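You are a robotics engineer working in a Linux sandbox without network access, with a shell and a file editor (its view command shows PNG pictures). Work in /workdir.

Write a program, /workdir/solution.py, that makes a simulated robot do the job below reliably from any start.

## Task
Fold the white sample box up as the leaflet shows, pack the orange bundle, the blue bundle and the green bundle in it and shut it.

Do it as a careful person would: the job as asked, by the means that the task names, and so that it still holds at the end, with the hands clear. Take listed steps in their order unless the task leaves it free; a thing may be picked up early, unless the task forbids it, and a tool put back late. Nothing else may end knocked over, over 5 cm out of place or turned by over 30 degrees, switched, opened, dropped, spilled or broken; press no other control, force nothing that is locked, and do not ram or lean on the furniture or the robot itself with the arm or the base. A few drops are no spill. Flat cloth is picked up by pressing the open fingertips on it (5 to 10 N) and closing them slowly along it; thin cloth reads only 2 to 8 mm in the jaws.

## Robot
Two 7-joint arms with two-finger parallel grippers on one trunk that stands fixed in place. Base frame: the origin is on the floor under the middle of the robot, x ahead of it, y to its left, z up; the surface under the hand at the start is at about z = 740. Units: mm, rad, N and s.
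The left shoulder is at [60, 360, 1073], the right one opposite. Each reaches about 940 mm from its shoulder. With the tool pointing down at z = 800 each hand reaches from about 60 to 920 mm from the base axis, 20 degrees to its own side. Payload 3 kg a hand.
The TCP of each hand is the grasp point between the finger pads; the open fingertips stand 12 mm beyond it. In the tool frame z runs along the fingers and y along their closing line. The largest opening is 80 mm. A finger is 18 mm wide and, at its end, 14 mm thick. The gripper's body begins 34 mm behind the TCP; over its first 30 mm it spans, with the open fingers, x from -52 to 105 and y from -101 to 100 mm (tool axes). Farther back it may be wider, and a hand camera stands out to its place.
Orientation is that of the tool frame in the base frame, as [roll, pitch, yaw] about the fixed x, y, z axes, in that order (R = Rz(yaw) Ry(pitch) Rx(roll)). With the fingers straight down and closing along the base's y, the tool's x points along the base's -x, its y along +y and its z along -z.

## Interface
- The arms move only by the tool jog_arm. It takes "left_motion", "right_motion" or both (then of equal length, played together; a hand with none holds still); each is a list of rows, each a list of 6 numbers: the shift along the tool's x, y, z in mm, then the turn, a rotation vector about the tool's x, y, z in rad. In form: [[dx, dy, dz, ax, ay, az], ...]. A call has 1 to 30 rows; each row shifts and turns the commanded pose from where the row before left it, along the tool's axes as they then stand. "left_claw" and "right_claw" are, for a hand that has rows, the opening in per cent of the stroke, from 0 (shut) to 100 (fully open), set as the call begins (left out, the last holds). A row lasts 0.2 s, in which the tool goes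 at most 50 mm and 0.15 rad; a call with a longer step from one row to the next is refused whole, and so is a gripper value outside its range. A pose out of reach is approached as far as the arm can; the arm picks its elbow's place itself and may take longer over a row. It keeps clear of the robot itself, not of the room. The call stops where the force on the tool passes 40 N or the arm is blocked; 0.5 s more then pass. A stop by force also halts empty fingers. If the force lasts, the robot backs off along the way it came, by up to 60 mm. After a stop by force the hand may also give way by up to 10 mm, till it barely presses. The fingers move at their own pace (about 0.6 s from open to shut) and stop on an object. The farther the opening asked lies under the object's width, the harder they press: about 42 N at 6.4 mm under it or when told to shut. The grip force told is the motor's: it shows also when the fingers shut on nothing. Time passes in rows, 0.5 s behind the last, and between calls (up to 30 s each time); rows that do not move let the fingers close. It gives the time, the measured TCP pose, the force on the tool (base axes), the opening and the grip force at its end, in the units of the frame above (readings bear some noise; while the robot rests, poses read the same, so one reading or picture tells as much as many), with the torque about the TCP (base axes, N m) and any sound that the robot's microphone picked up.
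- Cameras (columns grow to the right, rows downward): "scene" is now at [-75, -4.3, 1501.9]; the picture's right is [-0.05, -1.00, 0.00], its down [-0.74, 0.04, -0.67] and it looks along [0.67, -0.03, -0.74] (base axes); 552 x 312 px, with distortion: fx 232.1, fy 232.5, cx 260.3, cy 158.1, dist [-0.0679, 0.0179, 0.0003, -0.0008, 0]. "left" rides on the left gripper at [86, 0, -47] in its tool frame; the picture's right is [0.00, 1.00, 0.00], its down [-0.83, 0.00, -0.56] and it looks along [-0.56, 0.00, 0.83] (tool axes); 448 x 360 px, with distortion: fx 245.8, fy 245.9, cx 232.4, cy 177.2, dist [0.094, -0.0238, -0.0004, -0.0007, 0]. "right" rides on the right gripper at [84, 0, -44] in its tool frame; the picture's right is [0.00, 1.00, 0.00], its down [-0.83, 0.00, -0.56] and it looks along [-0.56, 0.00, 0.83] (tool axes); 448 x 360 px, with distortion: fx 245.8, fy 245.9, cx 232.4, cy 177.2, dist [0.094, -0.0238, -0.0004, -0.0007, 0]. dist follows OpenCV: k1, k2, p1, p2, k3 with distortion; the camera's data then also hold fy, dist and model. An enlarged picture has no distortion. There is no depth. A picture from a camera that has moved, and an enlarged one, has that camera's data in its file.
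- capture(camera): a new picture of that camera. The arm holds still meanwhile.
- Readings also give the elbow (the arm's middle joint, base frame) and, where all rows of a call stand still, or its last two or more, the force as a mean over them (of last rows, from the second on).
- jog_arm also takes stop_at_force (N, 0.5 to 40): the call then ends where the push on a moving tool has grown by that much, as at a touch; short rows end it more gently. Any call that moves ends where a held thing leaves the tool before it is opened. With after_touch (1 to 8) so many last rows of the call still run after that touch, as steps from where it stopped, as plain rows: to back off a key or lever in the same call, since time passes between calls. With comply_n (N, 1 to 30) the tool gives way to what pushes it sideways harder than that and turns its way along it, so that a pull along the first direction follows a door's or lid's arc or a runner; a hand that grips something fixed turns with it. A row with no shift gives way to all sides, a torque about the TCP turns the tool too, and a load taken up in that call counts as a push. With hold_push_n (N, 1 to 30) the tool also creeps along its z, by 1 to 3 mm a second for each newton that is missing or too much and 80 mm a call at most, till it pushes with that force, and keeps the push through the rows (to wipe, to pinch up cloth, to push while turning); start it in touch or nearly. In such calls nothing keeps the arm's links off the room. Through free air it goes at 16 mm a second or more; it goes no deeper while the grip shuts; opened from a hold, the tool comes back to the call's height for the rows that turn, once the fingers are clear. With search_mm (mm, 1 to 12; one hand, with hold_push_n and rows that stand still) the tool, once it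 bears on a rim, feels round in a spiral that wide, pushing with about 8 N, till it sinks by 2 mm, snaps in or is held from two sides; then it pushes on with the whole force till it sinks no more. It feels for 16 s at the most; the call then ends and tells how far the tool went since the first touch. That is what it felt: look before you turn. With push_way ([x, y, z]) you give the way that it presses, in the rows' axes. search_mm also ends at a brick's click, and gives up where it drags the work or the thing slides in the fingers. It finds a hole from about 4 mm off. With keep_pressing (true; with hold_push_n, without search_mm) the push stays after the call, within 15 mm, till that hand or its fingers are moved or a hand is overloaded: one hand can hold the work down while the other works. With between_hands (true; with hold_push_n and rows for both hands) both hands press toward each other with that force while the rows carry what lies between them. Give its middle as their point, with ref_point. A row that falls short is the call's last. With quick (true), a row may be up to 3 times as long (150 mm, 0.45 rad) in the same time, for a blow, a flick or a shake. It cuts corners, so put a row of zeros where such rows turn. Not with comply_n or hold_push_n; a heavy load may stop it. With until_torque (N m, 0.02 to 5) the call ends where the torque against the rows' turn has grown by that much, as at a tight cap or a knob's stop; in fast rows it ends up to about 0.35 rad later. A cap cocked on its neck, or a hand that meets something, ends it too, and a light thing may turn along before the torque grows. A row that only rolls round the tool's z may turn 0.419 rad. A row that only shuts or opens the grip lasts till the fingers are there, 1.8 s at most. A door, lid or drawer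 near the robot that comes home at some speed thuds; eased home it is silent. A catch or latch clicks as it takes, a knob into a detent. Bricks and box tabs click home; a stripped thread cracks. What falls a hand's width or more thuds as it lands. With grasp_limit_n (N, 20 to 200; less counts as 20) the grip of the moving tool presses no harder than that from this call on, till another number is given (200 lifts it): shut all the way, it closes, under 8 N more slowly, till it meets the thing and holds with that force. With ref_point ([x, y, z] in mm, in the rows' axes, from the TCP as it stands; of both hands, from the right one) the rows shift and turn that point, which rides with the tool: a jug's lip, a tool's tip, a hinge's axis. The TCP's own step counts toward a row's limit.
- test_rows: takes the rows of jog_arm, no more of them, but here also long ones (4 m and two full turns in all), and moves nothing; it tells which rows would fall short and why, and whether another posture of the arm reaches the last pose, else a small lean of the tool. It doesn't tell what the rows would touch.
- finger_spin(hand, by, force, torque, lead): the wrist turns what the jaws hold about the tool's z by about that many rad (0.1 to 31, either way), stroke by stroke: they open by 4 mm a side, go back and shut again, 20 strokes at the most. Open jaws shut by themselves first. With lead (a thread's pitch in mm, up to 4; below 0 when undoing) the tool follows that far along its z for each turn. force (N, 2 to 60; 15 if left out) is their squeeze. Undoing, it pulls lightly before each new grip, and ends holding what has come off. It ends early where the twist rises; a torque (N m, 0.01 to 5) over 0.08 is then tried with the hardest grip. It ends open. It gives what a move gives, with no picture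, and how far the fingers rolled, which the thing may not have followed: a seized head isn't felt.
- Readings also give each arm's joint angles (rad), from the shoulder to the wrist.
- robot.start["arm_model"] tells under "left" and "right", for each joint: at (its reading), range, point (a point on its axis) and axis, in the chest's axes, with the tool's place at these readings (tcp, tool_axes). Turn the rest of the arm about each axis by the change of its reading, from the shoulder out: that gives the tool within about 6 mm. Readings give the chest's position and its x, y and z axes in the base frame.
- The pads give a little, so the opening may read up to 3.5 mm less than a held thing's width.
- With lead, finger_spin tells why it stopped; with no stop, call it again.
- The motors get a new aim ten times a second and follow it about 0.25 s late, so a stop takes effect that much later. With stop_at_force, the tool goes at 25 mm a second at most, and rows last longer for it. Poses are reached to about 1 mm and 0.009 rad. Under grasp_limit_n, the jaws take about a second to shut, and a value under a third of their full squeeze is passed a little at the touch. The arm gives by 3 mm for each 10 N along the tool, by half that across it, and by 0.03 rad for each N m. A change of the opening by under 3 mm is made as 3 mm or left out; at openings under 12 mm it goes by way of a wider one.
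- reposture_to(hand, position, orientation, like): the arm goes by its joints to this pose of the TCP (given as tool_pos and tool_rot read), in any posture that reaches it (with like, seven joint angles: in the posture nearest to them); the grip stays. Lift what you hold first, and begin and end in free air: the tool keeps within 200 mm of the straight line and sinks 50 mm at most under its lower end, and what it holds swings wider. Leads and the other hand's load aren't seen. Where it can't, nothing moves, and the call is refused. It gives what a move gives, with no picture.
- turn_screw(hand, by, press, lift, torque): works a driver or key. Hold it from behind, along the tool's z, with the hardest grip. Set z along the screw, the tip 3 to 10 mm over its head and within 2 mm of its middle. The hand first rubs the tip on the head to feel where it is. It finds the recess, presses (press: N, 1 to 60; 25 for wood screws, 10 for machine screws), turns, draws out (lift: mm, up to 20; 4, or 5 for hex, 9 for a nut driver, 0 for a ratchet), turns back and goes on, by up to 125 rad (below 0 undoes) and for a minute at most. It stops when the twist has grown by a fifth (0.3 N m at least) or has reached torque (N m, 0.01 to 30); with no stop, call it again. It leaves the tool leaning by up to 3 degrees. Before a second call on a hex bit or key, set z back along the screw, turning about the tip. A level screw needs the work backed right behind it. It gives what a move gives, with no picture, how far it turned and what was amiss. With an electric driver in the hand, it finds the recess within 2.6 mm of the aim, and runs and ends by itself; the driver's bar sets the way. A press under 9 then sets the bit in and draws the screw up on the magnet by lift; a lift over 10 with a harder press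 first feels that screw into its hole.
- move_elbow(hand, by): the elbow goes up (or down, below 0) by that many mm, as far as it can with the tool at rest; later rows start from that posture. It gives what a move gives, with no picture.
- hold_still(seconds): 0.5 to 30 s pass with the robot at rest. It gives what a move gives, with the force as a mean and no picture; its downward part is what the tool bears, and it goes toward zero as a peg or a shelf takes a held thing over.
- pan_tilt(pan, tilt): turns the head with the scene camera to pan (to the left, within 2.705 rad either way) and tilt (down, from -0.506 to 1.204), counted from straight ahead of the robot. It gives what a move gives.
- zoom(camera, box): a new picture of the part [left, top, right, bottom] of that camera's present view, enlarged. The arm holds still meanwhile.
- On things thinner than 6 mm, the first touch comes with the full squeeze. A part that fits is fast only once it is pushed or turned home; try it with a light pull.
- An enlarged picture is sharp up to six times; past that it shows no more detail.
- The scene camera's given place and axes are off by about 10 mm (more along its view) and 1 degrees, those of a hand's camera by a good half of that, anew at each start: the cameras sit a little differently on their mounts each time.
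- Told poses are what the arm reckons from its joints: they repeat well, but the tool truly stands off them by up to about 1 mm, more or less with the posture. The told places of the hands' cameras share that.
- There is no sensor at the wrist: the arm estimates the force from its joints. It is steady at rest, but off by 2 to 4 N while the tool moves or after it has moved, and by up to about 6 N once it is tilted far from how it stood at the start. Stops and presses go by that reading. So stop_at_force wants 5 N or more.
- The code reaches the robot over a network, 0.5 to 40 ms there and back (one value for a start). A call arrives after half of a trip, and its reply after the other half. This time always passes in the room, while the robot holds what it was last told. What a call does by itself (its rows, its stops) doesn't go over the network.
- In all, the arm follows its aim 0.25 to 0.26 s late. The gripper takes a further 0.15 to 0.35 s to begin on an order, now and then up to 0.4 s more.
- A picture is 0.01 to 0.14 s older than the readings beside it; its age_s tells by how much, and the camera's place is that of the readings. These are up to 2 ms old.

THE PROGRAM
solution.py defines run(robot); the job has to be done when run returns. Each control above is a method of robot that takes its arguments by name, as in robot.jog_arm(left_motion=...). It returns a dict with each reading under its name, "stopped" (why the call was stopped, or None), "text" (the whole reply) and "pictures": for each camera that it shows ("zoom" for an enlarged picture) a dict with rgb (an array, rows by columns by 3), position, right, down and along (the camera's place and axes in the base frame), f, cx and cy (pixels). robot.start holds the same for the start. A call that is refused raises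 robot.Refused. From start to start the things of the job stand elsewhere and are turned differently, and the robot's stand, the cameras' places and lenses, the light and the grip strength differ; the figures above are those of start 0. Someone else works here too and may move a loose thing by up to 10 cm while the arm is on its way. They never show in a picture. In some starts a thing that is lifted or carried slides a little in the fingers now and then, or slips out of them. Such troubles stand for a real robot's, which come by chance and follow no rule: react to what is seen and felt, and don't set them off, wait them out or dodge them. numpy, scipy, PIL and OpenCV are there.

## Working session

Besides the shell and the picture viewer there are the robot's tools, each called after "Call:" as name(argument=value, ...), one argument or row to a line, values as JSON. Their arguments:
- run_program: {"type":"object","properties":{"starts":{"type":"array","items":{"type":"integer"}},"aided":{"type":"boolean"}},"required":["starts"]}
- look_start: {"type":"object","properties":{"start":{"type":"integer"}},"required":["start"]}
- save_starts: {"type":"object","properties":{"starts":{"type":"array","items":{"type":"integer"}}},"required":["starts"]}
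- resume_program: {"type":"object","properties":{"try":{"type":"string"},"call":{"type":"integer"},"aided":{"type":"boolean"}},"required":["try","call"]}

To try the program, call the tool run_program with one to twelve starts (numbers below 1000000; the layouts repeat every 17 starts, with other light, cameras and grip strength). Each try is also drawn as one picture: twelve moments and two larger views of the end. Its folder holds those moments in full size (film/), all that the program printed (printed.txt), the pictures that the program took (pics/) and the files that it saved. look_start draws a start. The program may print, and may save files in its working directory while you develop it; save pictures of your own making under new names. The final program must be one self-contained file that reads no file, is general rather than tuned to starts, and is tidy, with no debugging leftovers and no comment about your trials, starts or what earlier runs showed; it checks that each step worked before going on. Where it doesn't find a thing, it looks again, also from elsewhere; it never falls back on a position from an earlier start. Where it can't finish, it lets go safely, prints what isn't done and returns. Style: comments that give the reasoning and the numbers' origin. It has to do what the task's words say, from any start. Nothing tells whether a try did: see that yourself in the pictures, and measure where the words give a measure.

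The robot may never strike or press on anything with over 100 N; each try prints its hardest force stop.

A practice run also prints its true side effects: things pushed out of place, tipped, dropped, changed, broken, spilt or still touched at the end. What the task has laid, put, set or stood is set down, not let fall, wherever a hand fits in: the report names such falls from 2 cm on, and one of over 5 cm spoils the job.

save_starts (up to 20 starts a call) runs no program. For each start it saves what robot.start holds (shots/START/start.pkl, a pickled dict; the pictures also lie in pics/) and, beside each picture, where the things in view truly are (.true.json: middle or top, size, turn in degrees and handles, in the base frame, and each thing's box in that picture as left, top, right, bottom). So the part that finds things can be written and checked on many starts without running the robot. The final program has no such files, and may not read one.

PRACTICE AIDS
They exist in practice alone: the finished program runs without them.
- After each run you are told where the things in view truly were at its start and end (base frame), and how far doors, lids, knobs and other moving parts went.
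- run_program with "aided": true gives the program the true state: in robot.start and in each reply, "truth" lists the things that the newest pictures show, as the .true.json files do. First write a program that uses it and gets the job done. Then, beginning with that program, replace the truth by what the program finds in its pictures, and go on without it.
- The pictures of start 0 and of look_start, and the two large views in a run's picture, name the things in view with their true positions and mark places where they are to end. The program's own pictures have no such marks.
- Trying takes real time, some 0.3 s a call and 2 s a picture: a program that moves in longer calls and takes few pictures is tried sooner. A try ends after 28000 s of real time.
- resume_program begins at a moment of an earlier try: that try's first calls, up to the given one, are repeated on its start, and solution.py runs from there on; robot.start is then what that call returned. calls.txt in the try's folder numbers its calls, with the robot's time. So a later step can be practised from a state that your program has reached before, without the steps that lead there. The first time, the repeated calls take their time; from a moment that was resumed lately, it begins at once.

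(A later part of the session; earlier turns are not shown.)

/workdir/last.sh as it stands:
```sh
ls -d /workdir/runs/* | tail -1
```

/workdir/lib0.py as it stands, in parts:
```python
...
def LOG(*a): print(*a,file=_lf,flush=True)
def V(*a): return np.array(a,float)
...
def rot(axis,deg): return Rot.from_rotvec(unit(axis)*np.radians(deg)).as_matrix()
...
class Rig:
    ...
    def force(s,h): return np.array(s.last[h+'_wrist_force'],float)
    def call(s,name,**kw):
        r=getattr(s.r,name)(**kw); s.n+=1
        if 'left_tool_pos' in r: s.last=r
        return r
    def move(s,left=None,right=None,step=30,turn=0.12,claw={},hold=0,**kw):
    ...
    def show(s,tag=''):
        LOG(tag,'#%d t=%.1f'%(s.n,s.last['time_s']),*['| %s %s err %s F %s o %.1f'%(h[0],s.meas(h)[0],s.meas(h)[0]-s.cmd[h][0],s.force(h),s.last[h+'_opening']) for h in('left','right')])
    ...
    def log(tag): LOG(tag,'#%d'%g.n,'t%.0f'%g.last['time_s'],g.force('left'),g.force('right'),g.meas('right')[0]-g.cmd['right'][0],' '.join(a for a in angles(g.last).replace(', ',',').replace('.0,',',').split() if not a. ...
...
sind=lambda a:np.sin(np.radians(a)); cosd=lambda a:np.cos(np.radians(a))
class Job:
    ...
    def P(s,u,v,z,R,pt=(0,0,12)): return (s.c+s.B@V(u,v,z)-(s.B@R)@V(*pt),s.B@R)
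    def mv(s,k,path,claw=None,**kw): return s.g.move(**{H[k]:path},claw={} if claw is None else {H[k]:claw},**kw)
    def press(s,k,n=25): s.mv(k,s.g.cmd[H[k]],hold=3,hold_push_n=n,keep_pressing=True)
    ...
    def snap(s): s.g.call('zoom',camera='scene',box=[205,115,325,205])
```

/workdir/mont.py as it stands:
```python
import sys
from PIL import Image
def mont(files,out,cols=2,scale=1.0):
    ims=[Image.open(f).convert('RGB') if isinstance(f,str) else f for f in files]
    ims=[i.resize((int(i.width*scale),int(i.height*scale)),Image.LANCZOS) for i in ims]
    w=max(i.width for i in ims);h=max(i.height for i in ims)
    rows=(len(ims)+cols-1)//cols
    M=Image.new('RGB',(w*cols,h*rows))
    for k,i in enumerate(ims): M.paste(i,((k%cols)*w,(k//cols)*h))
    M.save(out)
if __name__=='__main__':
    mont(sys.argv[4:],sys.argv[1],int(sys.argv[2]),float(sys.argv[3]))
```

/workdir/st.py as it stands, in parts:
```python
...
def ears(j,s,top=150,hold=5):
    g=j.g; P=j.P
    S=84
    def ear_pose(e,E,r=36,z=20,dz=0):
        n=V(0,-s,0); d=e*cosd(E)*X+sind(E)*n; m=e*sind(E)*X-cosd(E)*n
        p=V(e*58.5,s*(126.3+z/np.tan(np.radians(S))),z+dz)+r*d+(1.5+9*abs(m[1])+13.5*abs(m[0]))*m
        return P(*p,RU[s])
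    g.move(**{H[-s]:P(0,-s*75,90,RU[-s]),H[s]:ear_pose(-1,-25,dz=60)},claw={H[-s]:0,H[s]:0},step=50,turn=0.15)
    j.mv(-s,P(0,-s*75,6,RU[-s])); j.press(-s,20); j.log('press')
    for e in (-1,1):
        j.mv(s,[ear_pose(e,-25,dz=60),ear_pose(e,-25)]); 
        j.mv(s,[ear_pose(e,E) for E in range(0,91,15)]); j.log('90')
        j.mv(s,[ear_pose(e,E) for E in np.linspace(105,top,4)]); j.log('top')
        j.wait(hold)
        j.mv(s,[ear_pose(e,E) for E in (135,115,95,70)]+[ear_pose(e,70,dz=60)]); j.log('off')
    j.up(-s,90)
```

View /workdir/runs/013_start0/film.png

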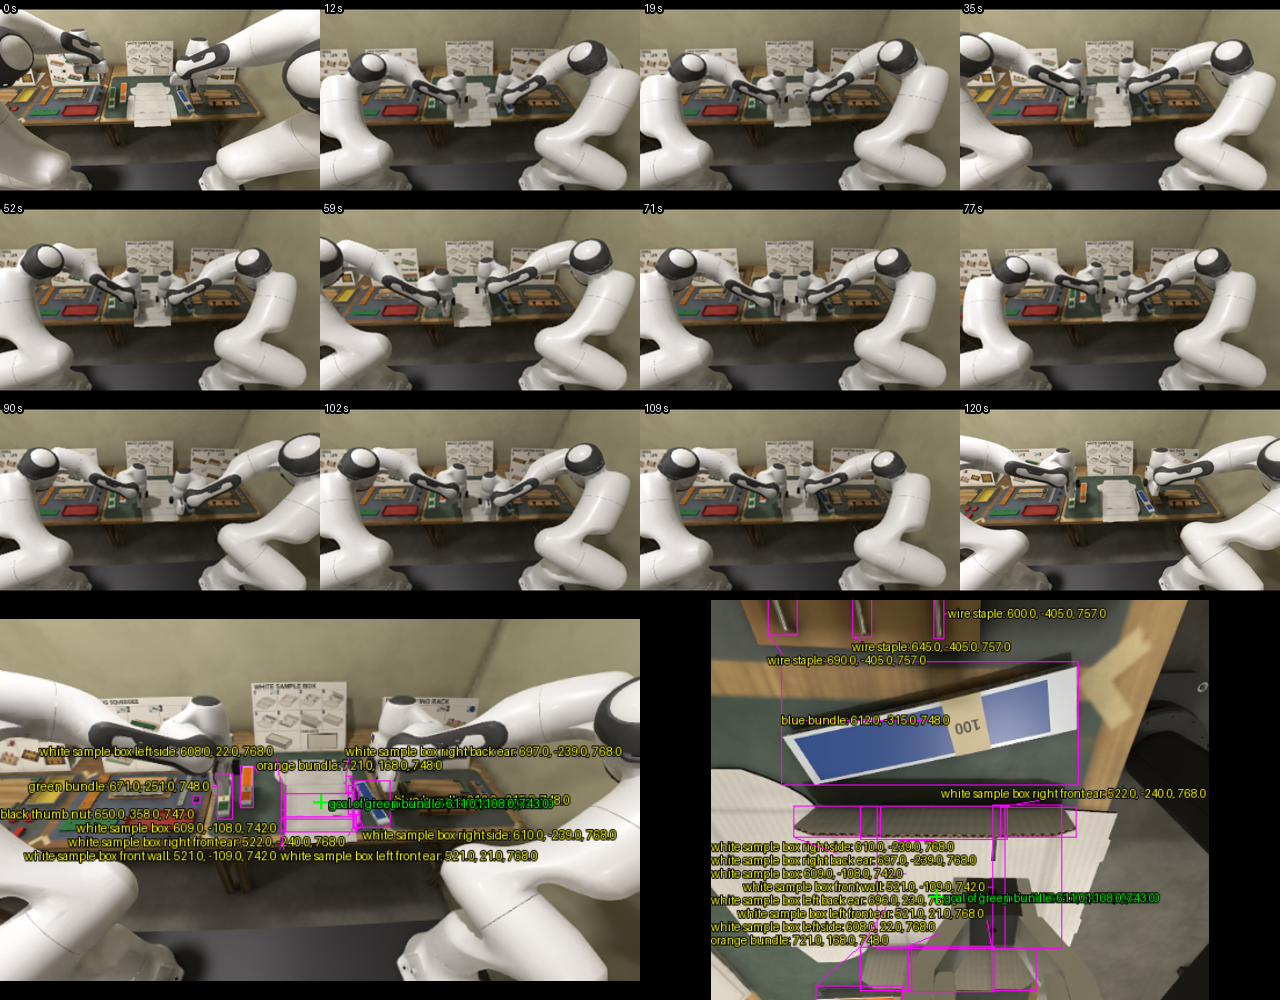

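```bash
cd /workdir && cat > exp.py <<'EOF'
def run(robot):
    j=Job(robot); g=j.g; g.show('begin')
    for z in (70,50,40,30,20,12,6):
        r=j.mv(-1,j.P(0,-75,z,RU[-1]),step=10); g.show('z%d'%z); LOG(r['right_torque'])
        if r['stopped']: LOG(r['text'][:500]); break
    g.call('capture',camera='right'); g.call('capture',camera='left'); j.snap()
EOF
cat lib0.py st.py exp.py > solution.py
```

```text
(no output)
```

Call:
resume_program(
  try="013_start0",
  call=22,
  aided=true,
)

```text
start 0: the program ran to its end; ended at 65 s after 10 calls; force stops 0; side effects: none; picture: runs/014_start0/film.png
truly, at the start (base frame, mm): white sample box middle [571.0, -52.0, 741.0], turned -90.0 degrees; orange bundle middle [721.0, 168.0, 748.0], turned 3.0 degrees; white sample box inside top [573.0, -52.0, 743.0], turned -90.0 degrees; blue bundle middle [612.0, -315.0, 748.0], turned 14.0 degrees; green bundle middle [671.0, 251.0, 748.0], turned 5.0 degrees; black thumb nut middle [650.0, 358.0, 747.0], turned -90.0 degrees; white sample box right front ear middle [484.0, -205.0, 741.0], turned to -0.0 degrees (shut 90.0, open 0.0); black thumb nut middle [720.0, 358.0, 747.0], turned -90.0 degrees; white sample box right side middle [571.0, -205.0, 741.0], turned to 0.0 degrees (shut 90.0, open 0.0); clamp bar middle [720.0, 415.0, 744.0], turned 0.0 degrees; scrap tray middle [540.0, 460.0, 752.0], turned -90.0 degrees; black thumb nut middle [790.0, 358.0, 747.0], turned -90.0 degrees; wire staple middle [600.0, -405.0, 757.0], turned -90.0 degrees; white sample box right back ear middle [659.0, -205.0, 741.0], turned to 0.0 degrees (shut 90.0, open 0.0); white sample box front wall middle [483.0, -52.0, 741.0], turned to -0.0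 degrees (shut 90.0, open 0.0); wire staple middle [645.0, -405.0, 757.0], turned -90.0 degrees
truly, at the end (base frame, mm): white sample box middle [572.0, -52.0, 742.0], turned -90.0 degrees; orange bundle middle [721.0, 168.0, 748.0], turned 3.0 degrees; white sample box inside top [574.0, -52.0, 743.0], turned -90.0 degrees; blue bundle middle [612.0, -315.0, 748.0], turned 14.0 degrees; green bundle middle [671.0, 251.0, 748.0], turned 5.0 degrees; white sample box right side middle [572.0, -182.0, 768.0], turned to 81.4 degrees (shut 90.0, open 0.0); white sample box left front ear middle [484.0, 79.0, 768.0], turned to -0.9 degrees (shut 90.0, open 0.0); white sample box right front ear middle [485.0, -183.0, 768.0], turned to -0.9 degrees (shut 90.0, open 0.0); white sample box right back ear middle [660.0, -182.0, 768.0], turned to -0.9 degrees (shut 90.0, open 0.0); white sample box left side middle [572.0, 79.0, 768.0], turned to 81.4 degrees (shut 90.0, open 0.0); white sample box front wall middle [484.0, -52.0, 741.0], turned to 0.0 degrees (shut 90.0, open 0.0); white sample box back wall middle [660.0, -51.0, 742.0], turned to -0.0 degrees (shut 90.0, open 0.0); white sample box wall top middle [454.0, -52.0, 741.0], turned to -0.0 degrees (shut 90.0, open 0.0); white sample box inner wall middle [425.0, -52.0, 741.0], turned to -0.0 degrees (shut 90.0, open 0.0); white sample box left back ear middle [659.0, 79.0, 768.0], turned to -0.9 degrees (shut 90.0, open 0.0); white sample box lid middle [743.0, -51.0, 742.0], turned to -0.0 degrees (shut 90.0, open 0.0)
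truly, parts that move: white sample box right front ear turns from 90 (shut) to 0 (open) degrees: -0 at the start, -7.1 to -0 on the way, -0.9 at the end; white sample box right side turns from 90 (shut) to 0 (open) degrees: 0 at the start, 0 to 138.1 on the way, 81.4 at the end; white sample box right back ear turns from 90 (shut) to 0 (open) degrees: 0 at the start, -7 to 0 on the way, -0.9 at the end; white sample box front wall turns from 90 (shut) to 0 (open) degrees: -0 at the start, -0 to -0 on the way, 0 at the end; white sample box left side turns from 90 (shut) to 0 (open) degrees: 0 at the start, 0 to 138 on the way, 81.4 at the end; white sample box left back ear turns from 90 (shut) to 0 (open) degrees: 0 at the start, -6.9 to 0 on the way, -0.9 at the end; white sample box left front ear turns from 90 (shut) to 0 (open) degrees: -0 at the start, -7 to -0 on the way, -0.9 at the end; white sample box right lid wing turns from 90 (shut) to 0 (open) degrees: 0 at the start, 0 to 0 on the way, 0 at the end
```

```bash
cd /workdir && cat $(sh last.sh)/log.txt; ls $(sh last.sh)/pics
```

```text
begin #0 t=59.3 | l [485.5 105.7 830.9] err [0. 0. 0.] F [-1.8 -0.5  1.5] o 0.0 | r [ 570.6 -126.6  842.7] err [0. 0. 0.] F [-0.4  0.3 -0.8] o 0.0
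z70 #1 t=60.5 | l [485.8 105.7 830.8] err [ 0.3  0.  -0.1] F [-1.8  0.2  2. ] o 0.0 | r [ 572.3 -127.1  821.7] err [ 0.3 -0.1 -0.3] F [-0.9 -0.4 -0.2] o 0.0
[0.07, 0.07, 0.18]
z50 #2 t=61.4 | l [485.8 105.7 830.8] err [ 0.3  0.  -0.1] F [-1.8  0.1  2.1] o 0.0 | r [ 571.9 -126.6  802.5] err [-0.1  0.4  0.5] F [-1.   0.3 -0.8] o 0.0
[0.05, -0.07, 0.18]
z40 #3 t=62.1 | l [485.8 105.7 830.8] err [ 0.3  0.  -0.1] F [-1.8  0.2  2. ] o 0.0 | r [ 571.8 -126.9  792. ] err [-0.2  0.1  0. ] F [-0.5  1.6 -0.3] o 0.0
[-0.12, 0.1, 0.13]
z30 #4 t=62.9 | l [485.8 105.7 830.8] err [ 0.3  0.  -0.1] F [-1.8  0.2  1.9] o 0.0 | r [ 571.7 -126.9  781.7] err [-0.3  0.1 -0.3] F [-1.5  1.7  0. ] o 0.0
[-0.12, 0.01, 0.05]
z20 #5 t=63.6 | l [485.8 105.7 830.8] err [ 0.3  0.  -0.1] F [-1.8  0.2  1.9] o 0.0 | r [ 572.1 -127.1  772.3] err [ 0.1 -0.1  0.3] F [-1.1  2.7  0.9] o 0.0
[-0.23, 0.04, 0.17]
z12 #6 t=64.4 | l [485.8 105.7 830.8] err [ 0.3  0.  -0.1] F [-1.8  0.1  1.8] o 0.0 | r [ 572.1 -127.   764.2] err [0.1 0.  0.2] F [-0.8  2.3  0.8] o 0.0
[-0.22, 0.09, 0.15]
z6 #7 t=65.1 | l [485.8 105.7 830.8] err [ 0.3  0.  -0.1] F [-1.8  0.1  1.9] o 0.0 | r [ 571.8 -126.8  758.2] err [-0.2  0.2  0.2] F [-0.5  2.3  1.1] o 0.0
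[-0.2, 0.05, 0.18]
040_right.json
040_right.png
041_left.json
041_left.png
042_zoom.json
042_zoom.png
```

```bash
cd /workdir && python3 mont.py v/a.png 3 1 runs/014_start0/pics/*.png; cat > exp.py <<'EOF'
def run(robot):
    j=Job(robot); g=j.g; g.show('begin')
    r=j.mv(-1,j.P(0,-75,6,RU[-1])); g.show('z'); LOG(r['text'][:1200])
    g.call('capture',camera='right'); j.snap()
EOF
cat lib0.py st.py exp.py > solution.py
```

```text
(no output)
```

View /workdir/v/a.png

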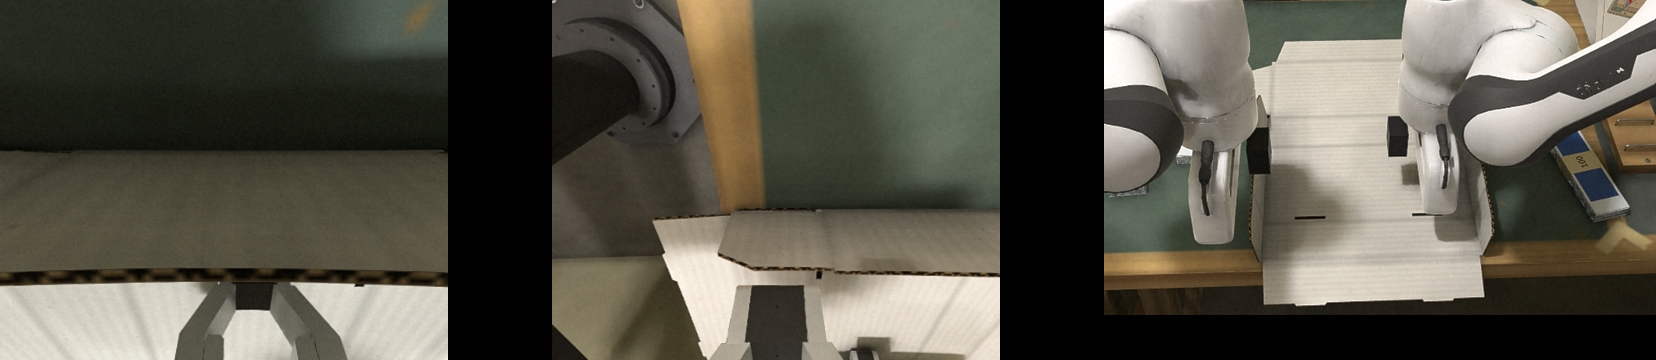

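Call:
resume_program(
  try="013_start0",
  call=22,
)

```text
start 0: the program crashed; ended at 59 s after 0 calls; force stops 0; side effects: none; picture: runs/015_start0/film.png
truly, at the start (base frame, mm): white sample box middle [571.0, -52.0, 741.0], turned -90.0 degrees; orange bundle middle [721.0, 168.0, 748.0], turned 3.0 degrees; white sample box inside top [573.0, -52.0, 743.0], turned -90.0 degrees; blue bundle middle [612.0, -315.0, 748.0], turned 14.0 degrees; green bundle middle [671.0, 251.0, 748.0], turned 5.0 degrees; black thumb nut middle [650.0, 358.0, 747.0], turned -90.0 degrees; white sample box right front ear middle [484.0, -205.0, 741.0], turned to -0.0 degrees (shut 90.0, open 0.0); black thumb nut middle [720.0, 358.0, 747.0], turned -90.0 degrees; white sample box right side middle [571.0, -205.0, 741.0], turned to 0.0 degrees (shut 90.0, open 0.0); clamp bar middle [720.0, 415.0, 744.0], turned 0.0 degrees; scrap tray middle [540.0, 460.0, 752.0], turned -90.0 degrees; black thumb nut middle [790.0, 358.0, 747.0], turned -90.0 degrees; wire staple middle [600.0, -405.0, 757.0], turned -90.0 degrees; white sample box right back ear middle [659.0, -205.0, 741.0], turned to 0.0 degrees (shut 90.0, open 0.0); white sample box front wall middle [483.0, -52.0, 741.0], turned to -0.0 degrees (shut 90.0, open 0.0); wire staple middle [645.0, -405.0, 757.0], turned -90.0 degrees
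truly, at the end (base frame, mm): white sample box middle [572.0, -52.0, 742.0], turned -90.0 degrees; orange bundle middle [721.0, 168.0, 748.0], turned 3.0 degrees; white sample box inside top [574.0, -52.0, 743.0], turned -90.0 degrees; blue bundle middle [612.0, -315.0, 748.0], turned 14.0 degrees; green bundle middle [671.0, 251.0, 748.0], turned 5.0 degrees; white sample box left front ear middle [484.0, 79.0, 768.0], turned to -0.9 degrees (shut 90.0, open 0.0); white sample box right side middle [572.0, -182.0, 768.0], turned to 81.4 degrees (shut 90.0, open 0.0); white sample box left side middle [572.0, 79.0, 768.0], turned to 81.4 degrees (shut 90.0, open 0.0); white sample box right front ear middle [485.0, -183.0, 768.0], turned to -0.9 degrees (shut 90.0, open 0.0); white sample box right back ear middle [660.0, -182.0, 768.0], turned to -0.9 degrees (shut 90.0, open 0.0); white sample box front wall middle [484.0, -52.0, 741.0], turned to 0.0 degrees (shut 90.0, open 0.0); white sample box back wall middle [660.0, -51.0, 742.0], turned to -0.0 degrees (shut 90.0, open 0.0); white sample box wall top middle [454.0, -52.0, 741.0], turned to -0.0 degrees (shut 90.0, open 0.0); white sample box left back ear middle [659.0, 79.0, 768.0], turned to -0.9 degrees (shut 90.0, open 0.0); white sample box inner wall middle [425.0, -52.0, 741.0], turned to -0.0 degrees (shut 90.0, open 0.0); white sample box right lid wing middle [747.0, -193.0, 742.0], turned to 0.0 degrees (shut 90.0, open 0.0)
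truly, parts that move: white sample box right front ear turns from 90 (shut) to 0 (open) degrees: -0 at the start, -0.9 to -0 on the way, -0.9 at the end; white sample box right side turns from 90 (shut) to 0 (open) degrees: 0 at the start, 0 to 81.4 on the way, 81.4 at the end; white sample box right back ear turns from 90 (shut) to 0 (open) degrees: 0 at the start, -0.9 to 0 on the way, -0.9 at the end; white sample box front wall turns from 90 (shut) to 0 (open) degrees: -0 at the start, -0 to -0 on the way, 0 at the end; white sample box left front ear turns from 90 (shut) to 0 (open) degrees: -0.9 at the start, -0.9 to -0.9 on the way, -0.9 at the end; white sample box left side turns from 90 (shut) to 0 (open) degrees: 81.4 at the start, 81.4 to 81.4 on the way, 81.4 at the end; white sample box back wall turns from 90 (shut) to 0 (open) degrees: -0 at the start, -0 to -0 on the way, -0 at the end; white sample box wall top turns from 90 (shut) to 0 (open) degrees: -0 at the start, -0 to -0 on the way, -0 at the end
Traceback (most recent call last):
  File "solution.py", line 115, in run
    j=Job(robot); g=j.g; g.show('begin')
  File "solution.py", line 71, in __init__
    s.g=Rig(robot); s.log=mklog(s.g); s.frame()
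                                      ~~~~~~~^^
  File "solution.py", line 72, in frame
    def frame(s,du=0,dv=0): s.c,s.B=boxframe(s.g.last)
                                    ~~~~~~~~^^^^^^^^^^
  File "solution.py", line 62, in boxframe
    t=[t for t in r['truth'] if t['name']=='white sample box'][0]
                  ~^^^^^^^^^
KeyError: 'truth'
```

Call:
resume_program(
  try="013_start0",
  call=22,
  aided=true,
)

```text
start 0: the program ran to its end; ended at 61 s after 3 calls; force stops 0; side effects: none; picture: runs/016_start0/film.png
truly, at the start (base frame, mm): white sample box middle [571.0, -52.0, 741.0], turned -90.0 degrees; orange bundle middle [721.0, 168.0, 748.0], turned 3.0 degrees; white sample box inside top [573.0, -52.0, 743.0], turned -90.0 degrees; blue bundle middle [612.0, -315.0, 748.0], turned 14.0 degrees; green bundle middle [671.0, 251.0, 748.0], turned 5.0 degrees; black thumb nut middle [650.0, 358.0, 747.0], turned -90.0 degrees; white sample box right front ear middle [484.0, -205.0, 741.0], turned to -0.0 degrees (shut 90.0, open 0.0); black thumb nut middle [720.0, 358.0, 747.0], turned -90.0 degrees; white sample box right side middle [571.0, -205.0, 741.0], turned to 0.0 degrees (shut 90.0, open 0.0); clamp bar middle [720.0, 415.0, 744.0], turned 0.0 degrees; scrap tray middle [540.0, 460.0, 752.0], turned -90.0 degrees; black thumb nut middle [790.0, 358.0, 747.0], turned -90.0 degrees; wire staple middle [600.0, -405.0, 757.0], turned -90.0 degrees; white sample box right back ear middle [659.0, -205.0, 741.0], turned to 0.0 degrees (shut 90.0, open 0.0); white sample box front wall middle [483.0, -52.0, 741.0], turned to -0.0 degrees (shut 90.0, open 0.0); wire staple middle [645.0, -405.0, 757.0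], turned -90.0 degrees
truly, at the end (base frame, mm): white sample box middle [572.0, -52.0, 742.0], turned -90.0 degrees; orange bundle middle [721.0, 168.0, 748.0], turned 3.0 degrees; white sample box inside top [574.0, -52.0, 743.0], turned -90.0 degrees; blue bundle middle [612.0, -315.0, 748.0], turned 14.0 degrees; green bundle middle [671.0, 251.0, 748.0], turned 5.0 degrees; white sample box right side middle [572.0, -182.0, 768.0], turned to 81.4 degrees (shut 90.0, open 0.0); white sample box left front ear middle [484.0, 79.0, 768.0], turned to -0.9 degrees (shut 90.0, open 0.0); white sample box right front ear middle [485.0, -183.0, 768.0], turned to -0.9 degrees (shut 90.0, open 0.0); white sample box right back ear middle [660.0, -182.0, 768.0], turned to -0.9 degrees (shut 90.0, open 0.0); white sample box left side middle [572.0, 79.0, 768.0], turned to 81.4 degrees (shut 90.0, open 0.0); white sample box front wall middle [484.0, -52.0, 741.0], turned to 0.0 degrees (shut 90.0, open 0.0); white sample box back wall middle [660.0, -51.0, 742.0], turned to -0.0 degrees (shut 90.0, open 0.0); white sample box wall top middle [454.0, -52.0, 741.0], turned to -0.0 degrees (shut 90.0, open 0.0); white sample box inner wall middle [425.0, -52.0, 741.0], turned to -0.0 degrees (shut 90.0, open 0.0); white sample box left back ear middle [659.0, 79.0, 768.0], turned to -0.9 degrees (shut 90.0, open 0.0); white sample box lid middle [743.0, -51.0, 742.0], turned to -0.0 degrees (shut 90.0, open 0.0)
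truly, parts that move: white sample box right front ear turns from 90 (shut) to 0 (open) degrees: -0 at the start, -0.9 to -0 on the way, -0.9 at the end; white sample box right side turns from 90 (shut) to 0 (open) degrees: 0 at the start, 0 to 81.4 on the way, 81.4 at the end; white sample box right back ear turns from 90 (shut) to 0 (open) degrees: 0 at the start, -0.9 to 0 on the way, -0.9 at the end; white sample box front wall turns from 90 (shut) to 0 (open) degrees: -0 at the start, -0 to -0 on the way, 0 at the end; white sample box left front ear turns from 90 (shut) to 0 (open) degrees: -0.9 at the start, -0.9 to -0.9 on the way, -0.9 at the end; white sample box left side turns from 90 (shut) to 0 (open) degrees: 81.4 at the start, 81.4 to 81.4 on the way, 81.4 at the end; white sample box back wall turns from 90 (shut) to 0 (open) degrees: -0 at the start, -0 to -0 on the way, -0 at the end; white sample box wall top turns from 90 (shut) to 0 (open) degrees: -0 at the start, -0 to -0 on the way, -0 at the end
```

```bash
cd /workdir && cat $(sh last.sh)/log.txt; ls $(sh last.sh)/pics
```

```text
begin #0 t=59.3 | l [485.5 105.7 830.9] err [0. 0. 0.] F [-1.8 -0.5  1.5] o 0.0 | r [ 570.6 -126.6  842.7] err [0. 0. 0.] F [-0.4  0.3 -0.8] o 0.0
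z #1 t=60.5 | l [485.8 105.8 830.8] err [ 0.3  0.1 -0.1] F [-2.1  0.3  1.8] o 0.0 | r [ 572.  -126.6  758.1] err [0.  0.4 0.1] F [-1.2 -0.2 -0.3] o 0.0
time_s: 60.5
left_tool_pos: [485.8, 105.8, 830.8]
left_tool_rot: [3.14, 0.002, 1.571]
left_wrist_force: [-2.1, 0.3, 1.8]
left_torque: [0.16, 0.02, -0.06]
left_opening: 0.0
left_finger_force: 33.1
left_joint angles: [-0.679, 0.757, 1.148, 2.323, -1.079, 0.791, -0.314]
left_elbow: [294.8, 452.9, 1279.1]
right_tool_pos: [572.0, -126.6, 758.1]
right_tool_rot: [-3.138, 0.005, -1.571]
right_wrist_force: [-1.2, -0.2, -0.3]
right_torque: [0.03, 0.06, 0.16]
right_opening: 0.0
right_finger_force: 32.7
right_joint angles: [-0.532, 0.984, 0.935, 2.037, -1.187, 0.803, -0.419]
right_elbow: [344.1, -450.0, 1207.1]
right joints allow a turn about the tool's z of: [3.84, -3.142]
chest position: [-0.1, 0.4, 1073.1]
chest axes: [[1.0, 0.0, 0.0001], [0.0, 1.0, -0.0002], [-0.0001, 0.0002, 1.0]]
head pan, tilt: [-0.049, 0.834]
033_right.json
033_right.png
034_zoom.json
034_zoom.png
```

```bash
cd /workdir
sed -i 's/j.mv(-s,P(0,-s\*75,6,RU\[-s\])); j.press/j.mv(-s,[P(0,-s*75,8,RU[-s]),P(0,-s*75,4,RU[-s]),P(0,-s*75,0,RU[-s])]); j.press/' st.py
cat > exp.py <<'EOF'
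def run(robot):
    j=Job(robot)
    ears(j,1); ears(j,-1)
    j.g.move(left=j.P(0,250,150,RU[1]),right=j.P(0,-250,150,RU[-1]),step=50); j.snap(); j.log('end')
EOF
cat lib0.py st.py exp.py > solution.py
```

```text
(no output)
```

Call:
resume_program(
  try="013_start0",
  call=22,
  aided=true,
)

```text
start 0: the program ran to its end; ended at 120 s after 30 calls; force stops 2, the hardest at 82 N; side effects: none; picture: runs/017_start0/film.png
truly, at the start (base frame, mm): white sample box middle [571.0, -52.0, 741.0], turned -90.0 degrees; orange bundle middle [721.0, 168.0, 748.0], turned 3.0 degrees; white sample box inside top [573.0, -52.0, 743.0], turned -90.0 degrees; blue bundle middle [612.0, -315.0, 748.0], turned 14.0 degrees; green bundle middle [671.0, 251.0, 748.0], turned 5.0 degrees; black thumb nut middle [650.0, 358.0, 747.0], turned -90.0 degrees; white sample box right front ear middle [484.0, -205.0, 741.0], turned to -0.0 degrees (shut 90.0, open 0.0); black thumb nut middle [720.0, 358.0, 747.0], turned -90.0 degrees; white sample box right side middle [571.0, -205.0, 741.0], turned to 0.0 degrees (shut 90.0, open 0.0); clamp bar middle [720.0, 415.0, 744.0], turned 0.0 degrees; scrap tray middle [540.0, 460.0, 752.0], turned -90.0 degrees; black thumb nut middle [790.0, 358.0, 747.0], turned -90.0 degrees; wire staple middle [600.0, -405.0, 757.0], turned -90.0 degrees; white sample box right back ear middle [659.0, -205.0, 741.0], turned to 0.0 degrees (shut 90.0, open 0.0); white sample box front wall middle [483.0, -52.0, 741.0], turned to -0.0 degrees (shut 90.0, open 0.0); wire staple middle [645.0, -405.0, 757.0], turned -90.0 degrees
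truly, at the end (base frame, mm): white sample box middle [602.0, -111.0, 742.0], turned -87.0 degrees; orange bundle middle [721.0, 168.0, 748.0], turned 3.0 degrees; white sample box inside top [604.0, -111.0, 743.0], turned -87.0 degrees; blue bundle middle [612.0, -315.0, 748.0], turned 14.0 degrees; green bundle middle [671.0, 251.0, 748.0], turned 5.0 degrees; white sample box right side middle [609.0, -247.0, 766.0], turned to 69.1 degrees (shut 90.0, open 0.0); white sample box right front ear middle [522.0, -252.0, 766.0], turned to -0.9 degrees (shut 90.0, open 0.0); wire staple middle [600.0, -405.0, 757.0], turned -90.0 degrees; wire staple middle [645.0, -405.0, 757.0], turned -90.0 degrees; white sample box right back ear middle [697.0, -242.0, 766.0], turned to -0.0 degrees (shut 90.0, open 0.0); wire staple middle [690.0, -405.0, 757.0], turned -90.0 degrees; white sample box left side middle [595.0, 20.0, 768.0], turned to 80.8 degrees (shut 90.0, open 0.0); black thumb nut middle [650.0, 358.0, 747.0], turned -90.0 degrees; white sample box left front ear middle [508.0, 13.0, 768.0], turned to 4.3 degrees (shut 90.0, open 0.0); white sample box left back ear middle [683.0, 25.0, 768.0], turned to -0.1 degrees (shut 90.0, open 0.0); white sample box front wall middle [514.0, -115.0, 742.0], turned to 0.0 degrees (shut 90.0, open 0.0)
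truly, parts that move: white sample box right front ear turns from 90 (shut) to 0 (open) degrees: -0 at the start, -0.9 to -0 on the way, -0.9 at the end; white sample box right side turns from 90 (shut) to 0 (open) degrees: 0 at the start, 0 to 81.4 on the way, 69.1 at the end; white sample box right back ear turns from 90 (shut) to 0 (open) degrees: 0 at the start, -0.9 to 0 on the way, -0 at the end; white sample box front wall turns from 90 (shut) to 0 (open) degrees: -0 at the start, -0 to -0 on the way, 0 at the end; white sample box left front ear turns from 90 (shut) to 0 (open) degrees: -0.9 at the start, -0.9 to 4.6 on the way, 4.3 at the end; white sample box left side turns from 90 (shut) to 0 (open) degrees: 81.4 at the start, 80.8 to 90.5 on the way, 80.8 at the end; white sample box back wall turns from 90 (shut) to 0 (open) degrees: -0 at the start, -0 to -0 on the way, -0 at the end; white sample box wall top turns from 90 (shut) to 0 (open) degrees: -0 at the start, -0 to 0.6 on the way, 0.6 at the end
```

```bash
cd /workdir && cat $(sh last.sh)/log.txt; ls $(sh last.sh)/pics
```

```text
press #3 t63 [-2.7 -0.2  1.3] [-6.5 -3.6 20.5] [0.  0.5 3.5] LB=-0.9 LF=-0.9 LS=81.4 RB=-0.9 RF=-0.9 RS=81.4 box=([572,-52,741.0],-90,0)
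STOP stopped in row 7 (left hand): the force on the tool passed its limit at 43 N (the readings are from after the 
90 #5 t66 [-1.5  1.9  2.2] [-2.  -0.2 -1.3] [ 8.5 -9.1  5. ] IW=0.1 LB=-1.0 LF=4.6 LID=0.1 LS=90.5 RF=-0.9 RS=69.1 WT=0.6 box=([590,-83,742.0],-88,0)
top #6 t68 [-4.1 -0.7  1.2] [-1.9  0.1 -1. ] [ 8.6 -9.9  6.9] IW=0.1 LB=-1.0 LF=4.4 LS=81.5 RF=-0.9 RS=69.1 WT=0.6 box=([606,-101,742.0],-88,0)
off #8 t75 [-1.5  0.3  0.5] [-1.7  0.1 -1.3] [ 8.6 -9.9  6.7] IW=0.1 LB=-1.0 LF=4.3 LS=81.4 RF=-0.9 RS=69.1 WT=0.6 box=([605,-105,742.0],-88,0)
90 #10 t79 [-1.4  0.   1.5] [-1.1  0.8 -1.7] [ 8.5 -9.8  6.7] IW=0.1 LB=-0.2 LF=4.3 LS=81.4 LW=0.1 RF=-0.9 RS=69.1 WT=0.6 box=([604,-106,742.0],-87,0)
top #11 t80 [0.3 0.4 0.8] [-1.1  0.8 -1.7] [ 8.5 -9.8  6.7] IW=0.1 LB=-0.1 LF=4.3 LS=81.5 LW=0.1 RF=-0.9 RS=69.1 WT=0.6 box=([602,-110,742.0],-87,0)
off #13 t88 [-1.5  1.2 -0.5] [-1.   0.4 -1.7] [ 8.6 -9.6  6.6] IW=0.1 LB=-0.1 LF=4.3 LS=81.4 LW=0.1 RF=-0.9 RS=69.1 WT=0.6 box=([602,-110,742.0],-87,0)
STOP stopped in row 3 (left hand): the force on the tool passed its limit at 82 N (the readings are from after the 
press #17 t93 [-4.7  3.  20.2] [-0.6  0.9  0.1] [0.1 0.5 0.5] IW=0.1 LB=-0.1 LF=4.3 LS=82.8 LW=0.1 RF=-0.9 RS=69.1 WT=0.6 box=([602,-110,742.0],-87,0)
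90 #19 t96 [-4.4  3.  20.4] [-1.  -0.4 -0.1] [-0.4  0.6  0.3] IW=0.1 LB=-0.1 LF=4.3 LS=82.7 LW=0.1 RF=-0.9 RS=69.1 WT=0.6 box=([602,-110,742.0],-87,0)
top #20 t97 [-4.7  3.4 21.2] [-2.3  2.  -0.7] [0.1 1.  0.9] IW=0.1 LB=-0.1 LF=4.3 LS=82.5 LW=0.1 RF=-0.9 RS=69.1 WT=0.6 box=([602,-110,742.0],-87,0)
off #22 t104 [-3.8  2.9 20.5] [-0.5  1.2 -0.1] [0.  0.7 0.5] IW=0.1 LB=-0.1 LF=4.3 LS=82.4 LW=0.1 RF=-0.9 RS=69.1 WT=0.6 box=([602,-110,742.0],-87,0)
90 #24 t109 [-3.6  2.5 20.9] [-1.1  0.6 -0.2] [-0.5  0.2  0.7] LB=-0.1 LF=4.3 LS=82.3 RF=-0.9 RS=69.1 RW=0.1 WT=0.6 box=([602,-111,742.0],-87,0)
top #25 t110 [-3.3  2.9 20.9] [-0.6 -0.2 -0.3] [-0.4  0.2  0.8] IW=0.1 LB=-0.1 LF=4.3 LS=82.3 RF=-0.9 RS=69.1 WT=0.6 box=([602,-111,742.0],-87,0)
off #27 t117 [-2.   2.7 21.1] [-1.   1.1  0. ] [-0.3  0.3  0.5] LB=-0.1 LF=4.3 LS=82.0 RF=-0.9 RS=69.1 RW=0.1 WT=0.6 box=([602,-111,742.0],-87,0)
end #30 t120 [-1.9  0.   1.9] [-0.8  2.2 -0.4] [ 0.   0.2 -0.4] IW=0.1 LB=-0.1 LF=4.3 LS=80.8 RF=-0.9 RS=69.1 RW=0.1 WT=0.6 box=([602,-111,742.0],-87,0)
071_zoom.json
071_zoom.png
```

```bash
cd /workdir && cat > exp.py <<'EOF'
def run(robot):
    j=Job(robot); g=j.g; P=j.P; s=1; S=83
    def ear_pose(e,E,r=44,z=17,dz=0):
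        n=V(0,-s,0); d=e*cosd(E)*X+sind(E)*n; m=e*sind(E)*X-cosd(E)*n
        p=V(e*58.5,s*(126.3+z/np.tan(np.radians(S))),z+dz)+r*d+(1.5+9*abs(m[1])+13.5*abs(m[0]))*m
        return P(*p,rot(X,-s*np.interp(E,[30,100],[18,0]))@RU[s])
    j.mv(-s,[P(0,-s*75,8,RU[-s]),P(0,-s*75,4,RU[-s]),P(0,-s*75,0,RU[-s])]); j.press(-s,20); j.log('press')
    e=-1
    j.mv(s,[ear_pose(e,-15,dz=60),ear_pose(e,-15)]); j.log('down'); j.snap()
    for E in (0,5,10,15,20,30,40,50,60,75,90,105,120,135,150):
        r=j.mv(s,ear_pose(e,E)); j.log('E%d'%E)
        if np.linalg.norm(g.force('left'))>12: break
    j.snap(); g.call('capture',camera='left')
EOF
cat lib0.py st.py exp.py > solution.py
```

```text
(no output)
```

Call:
resume_program(
  try="013_start0",
  call=22,
  aided=true,
)

```text
start 0: the program ran to its end; ended at 71 s after 15 calls; force stops 0; side effects: sample box is still touched; sample box left front ear is still touched; picture: runs/018_start0/film.png
truly, at the start (base frame, mm): white sample box middle [571.0, -52.0, 741.0], turned -90.0 degrees; orange bundle middle [721.0, 168.0, 748.0], turned 3.0 degrees; white sample box inside top [573.0, -52.0, 743.0], turned -90.0 degrees; blue bundle middle [612.0, -315.0, 748.0], turned 14.0 degrees; green bundle middle [671.0, 251.0, 748.0], turned 5.0 degrees; black thumb nut middle [650.0, 358.0, 747.0], turned -90.0 degrees; white sample box right front ear middle [484.0, -205.0, 741.0], turned to -0.0 degrees (shut 90.0, open 0.0); black thumb nut middle [720.0, 358.0, 747.0], turned -90.0 degrees; white sample box right side middle [571.0, -205.0, 741.0], turned to 0.0 degrees (shut 90.0, open 0.0); clamp bar middle [720.0, 415.0, 744.0], turned 0.0 degrees; scrap tray middle [540.0, 460.0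, 752.0], turned -90.0 degrees; black thumb nut middle [790.0, 358.0, 747.0], turned -90.0 degrees; wire staple middle [600.0, -405.0, 757.0], turned -90.0 degrees; white sample box right back ear middle [659.0, -205.0, 741.0], turned to 0.0 degrees (shut 90.0, open 0.0); white sample box front wall middle [483.0, -52.0, 741.0], turned to -0.0 degrees (shut 90.0, open 0.0); wire staple middle [645.0, -405.0, 757.0], turned -90.0 degrees
truly, at the end (base frame, mm): white sample box middle [575.0, -55.0, 743.0], turned -90.0 degrees; orange bundle middle [721.0, 168.0, 748.0], turned 3.0 degrees; white sample box inside top [577.0, -55.0, 744.0], turned -90.0 degrees; blue bundle middle [612.0, -315.0, 748.0], turned 14.0 degrees; white sample box left front ear middle [496.0, 48.0, 769.0], turned to 41.9 degrees (shut 90.0, open 0.0); white sample box right side middle [576.0, -186.0, 769.0], turned to 81.3 degrees (shut 90.0, open 0.0); white sample box left side middle [576.0, 68.0, 769.0], turned to 97.2 degrees (shut 90.0, open 0.0); white sample box right front ear middle [489.0, -186.0, 771.0], turned to -0.9 degrees (shut 90.0, open 0.0); white sample box right back ear middle [664.0, -186.0, 767.0], turned to -0.9 degrees (shut 90.0, open 0.0); white sample box front wall middle [487.0, -55.0, 743.0], turned to -4.4 degrees (shut 90.0, open 0.0); white sample box wall top middle [457.0, -55.0, 741.0], turned to 3.1 degrees (shut 90.0, open 0.0); white sample box back wall middle [664.0, -55.0, 741.0], turned to 1.3 degrees (shut 90.0, open 0.0); white sample box inner wall middle [428.0, -55.0, 742.0], turned to -0.0 degrees (shut 90.0, open 0.0); white sample box lid middle [747.0, -55.0, 742.0], turned to -0.0 degrees (shut 90.0, open 0.0); white sample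 box lid flap middle [825.0, -55.0, 742.0], turned to -0.0 degrees (shut 90.0, open 0.0); wire staple middle [600.0, -405.0, 757.0], turned -90.0 degrees
truly, parts that move: white sample box right front ear turns from 90 (shut) to 0 (open) degrees: -0 at the start, -0.9 to -0 on the way, -0.9 at the end; white sample box right side turns from 90 (shut) to 0 (open) degrees: 0 at the start, 0 to 81.4 on the way, 81.3 at the end; white sample box right back ear turns from 90 (shut) to 0 (open) degrees: 0 at the start, -0.9 to 0 on the way, -0.9 at the end; white sample box front wall turns from 90 (shut) to 0 (open) degrees: -0 at the start, -4.4 to -0 on the way, -4.4 at the end; white sample box left front ear turns from 90 (shut) to 0 (open) degrees: -0.9 at the start, -0.9 to 41.9 on the way, 41.9 at the end; white sample box left side turns from 90 (shut) to 0 (open) degrees: 81.4 at the start, 81.3 to 97.2 on the way, 97.2 at the end; white sample box back wall turns from 90 (shut) to 0 (open) degrees: -0 at the start, -0 to 1.3 on the way, 1.3 at the end; white sample box wall top turns from 90 (shut) to 0 (open) degrees: -0 at the start, -0 to 3.1 on the way, 3.1 at the end
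```

```bash
cd /workdir && cat $(sh last.sh)/log.txt; python3 mont.py v/a.png 3 1 $(sh last.sh)/pics/*.png
```

```text
press #2 t62 [-2.2  0.2  2.1] [-5.7 -4.4 18.4] [0.  0.4 3.3] LB=-0.9 LF=-0.9 LS=81.3 RB=-0.9 RF=-0.9 RS=81.4 box=([572,-52,741.0],-90,0)
down #3 t64 [-1.6  0.9  0.7] [-6.  -4.4 20.6] [0.  0.4 3.3] LB=-0.9 LF=-0.9 LS=81.3 RB=-0.9 RF=-0.9 RS=81.4 box=([572,-52,741.0],-90,0)
E0 #5 t65 [-1.7  1.4  1.2] [-5.7 -3.5 19. ] [0.  0.4 3.3] LF=0.5 LS=81.3 RB=-0.9 RF=-0.9 RS=81.4 box=([572,-52,741.0],-90,0)
E5 #6 t65 [-1.4  1.3  1.3] [-6.3 -4.7 21. ] [0.  0.4 3.3] LF=5.0 LS=81.3 RB=-0.9 RF=-0.9 RS=81.4 box=([572,-52,741.0],-90,0)
E10 #7 t66 [-1.6  2.6  1.2] [-6.2 -4.8 21. ] [0.1 0.4 3.3] LF=10.4 LS=81.5 RB=-0.9 RF=-0.9 RS=81.4 box=([572,-52,741.0],-90,0)
E15 #8 t67 [-1.8  2.2  1.1] [-6.2 -5.4 21.1] [0.1 0.5 3.3] LF=12.5 LS=85.2 RB=-0.9 RF=-0.9 RS=81.4 box=([572,-51,741.0],-90,0)
E20 #9 t68 [-2.1  2.5  0.7] [-6.6 -4.6 21.4] [0.1 0.5 3.3] LF=15.1 LS=89.0 RB=-0.9 RF=-0.9 RS=81.4 box=([572,-51,741.0],-90,0)
E30 #10 t68 [-2.2  2.3  1.8] [-6.1 -4.8 21. ] [0.1 0.5 3.3] LF=26.3 LS=90.3 RB=-0.9 RF=-0.9 RS=81.4 box=([572,-51,741.0],-90,0)
E40 #11 t69 [-2.2  2.2  2. ] [-5.5 -3.5 20.5] [0.1 0.5 3.3] LF=35.1 LS=93.1 RB=-0.9 RF=-0.9 RS=81.4 box=([572,-51,741.0],-90,0)
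E50 #12 t70 [-4.7  8.2  1.6] [-4.8 -4.4 19.9] [0.9 0.2 3.6] BW=0.3 FW=-0.9 LF=41.6 LS=93.8 RB=-0.9 RF=-0.9 RS=81.3 WT=0.7 box=([573,-52,742.0],-90,0)
E60 #13 t71 [-9.4 19.4  9.7] [ 0.6 -8.4 20.7] [ 3.3 -2.9  4.8] BW=1.3 FW=-4.3 LF=41.9 LS=97.2 RB=-0.9 RF=-0.9 RS=81.3 WT=3.1 box=([575,-55,743.0],-90,1)
```

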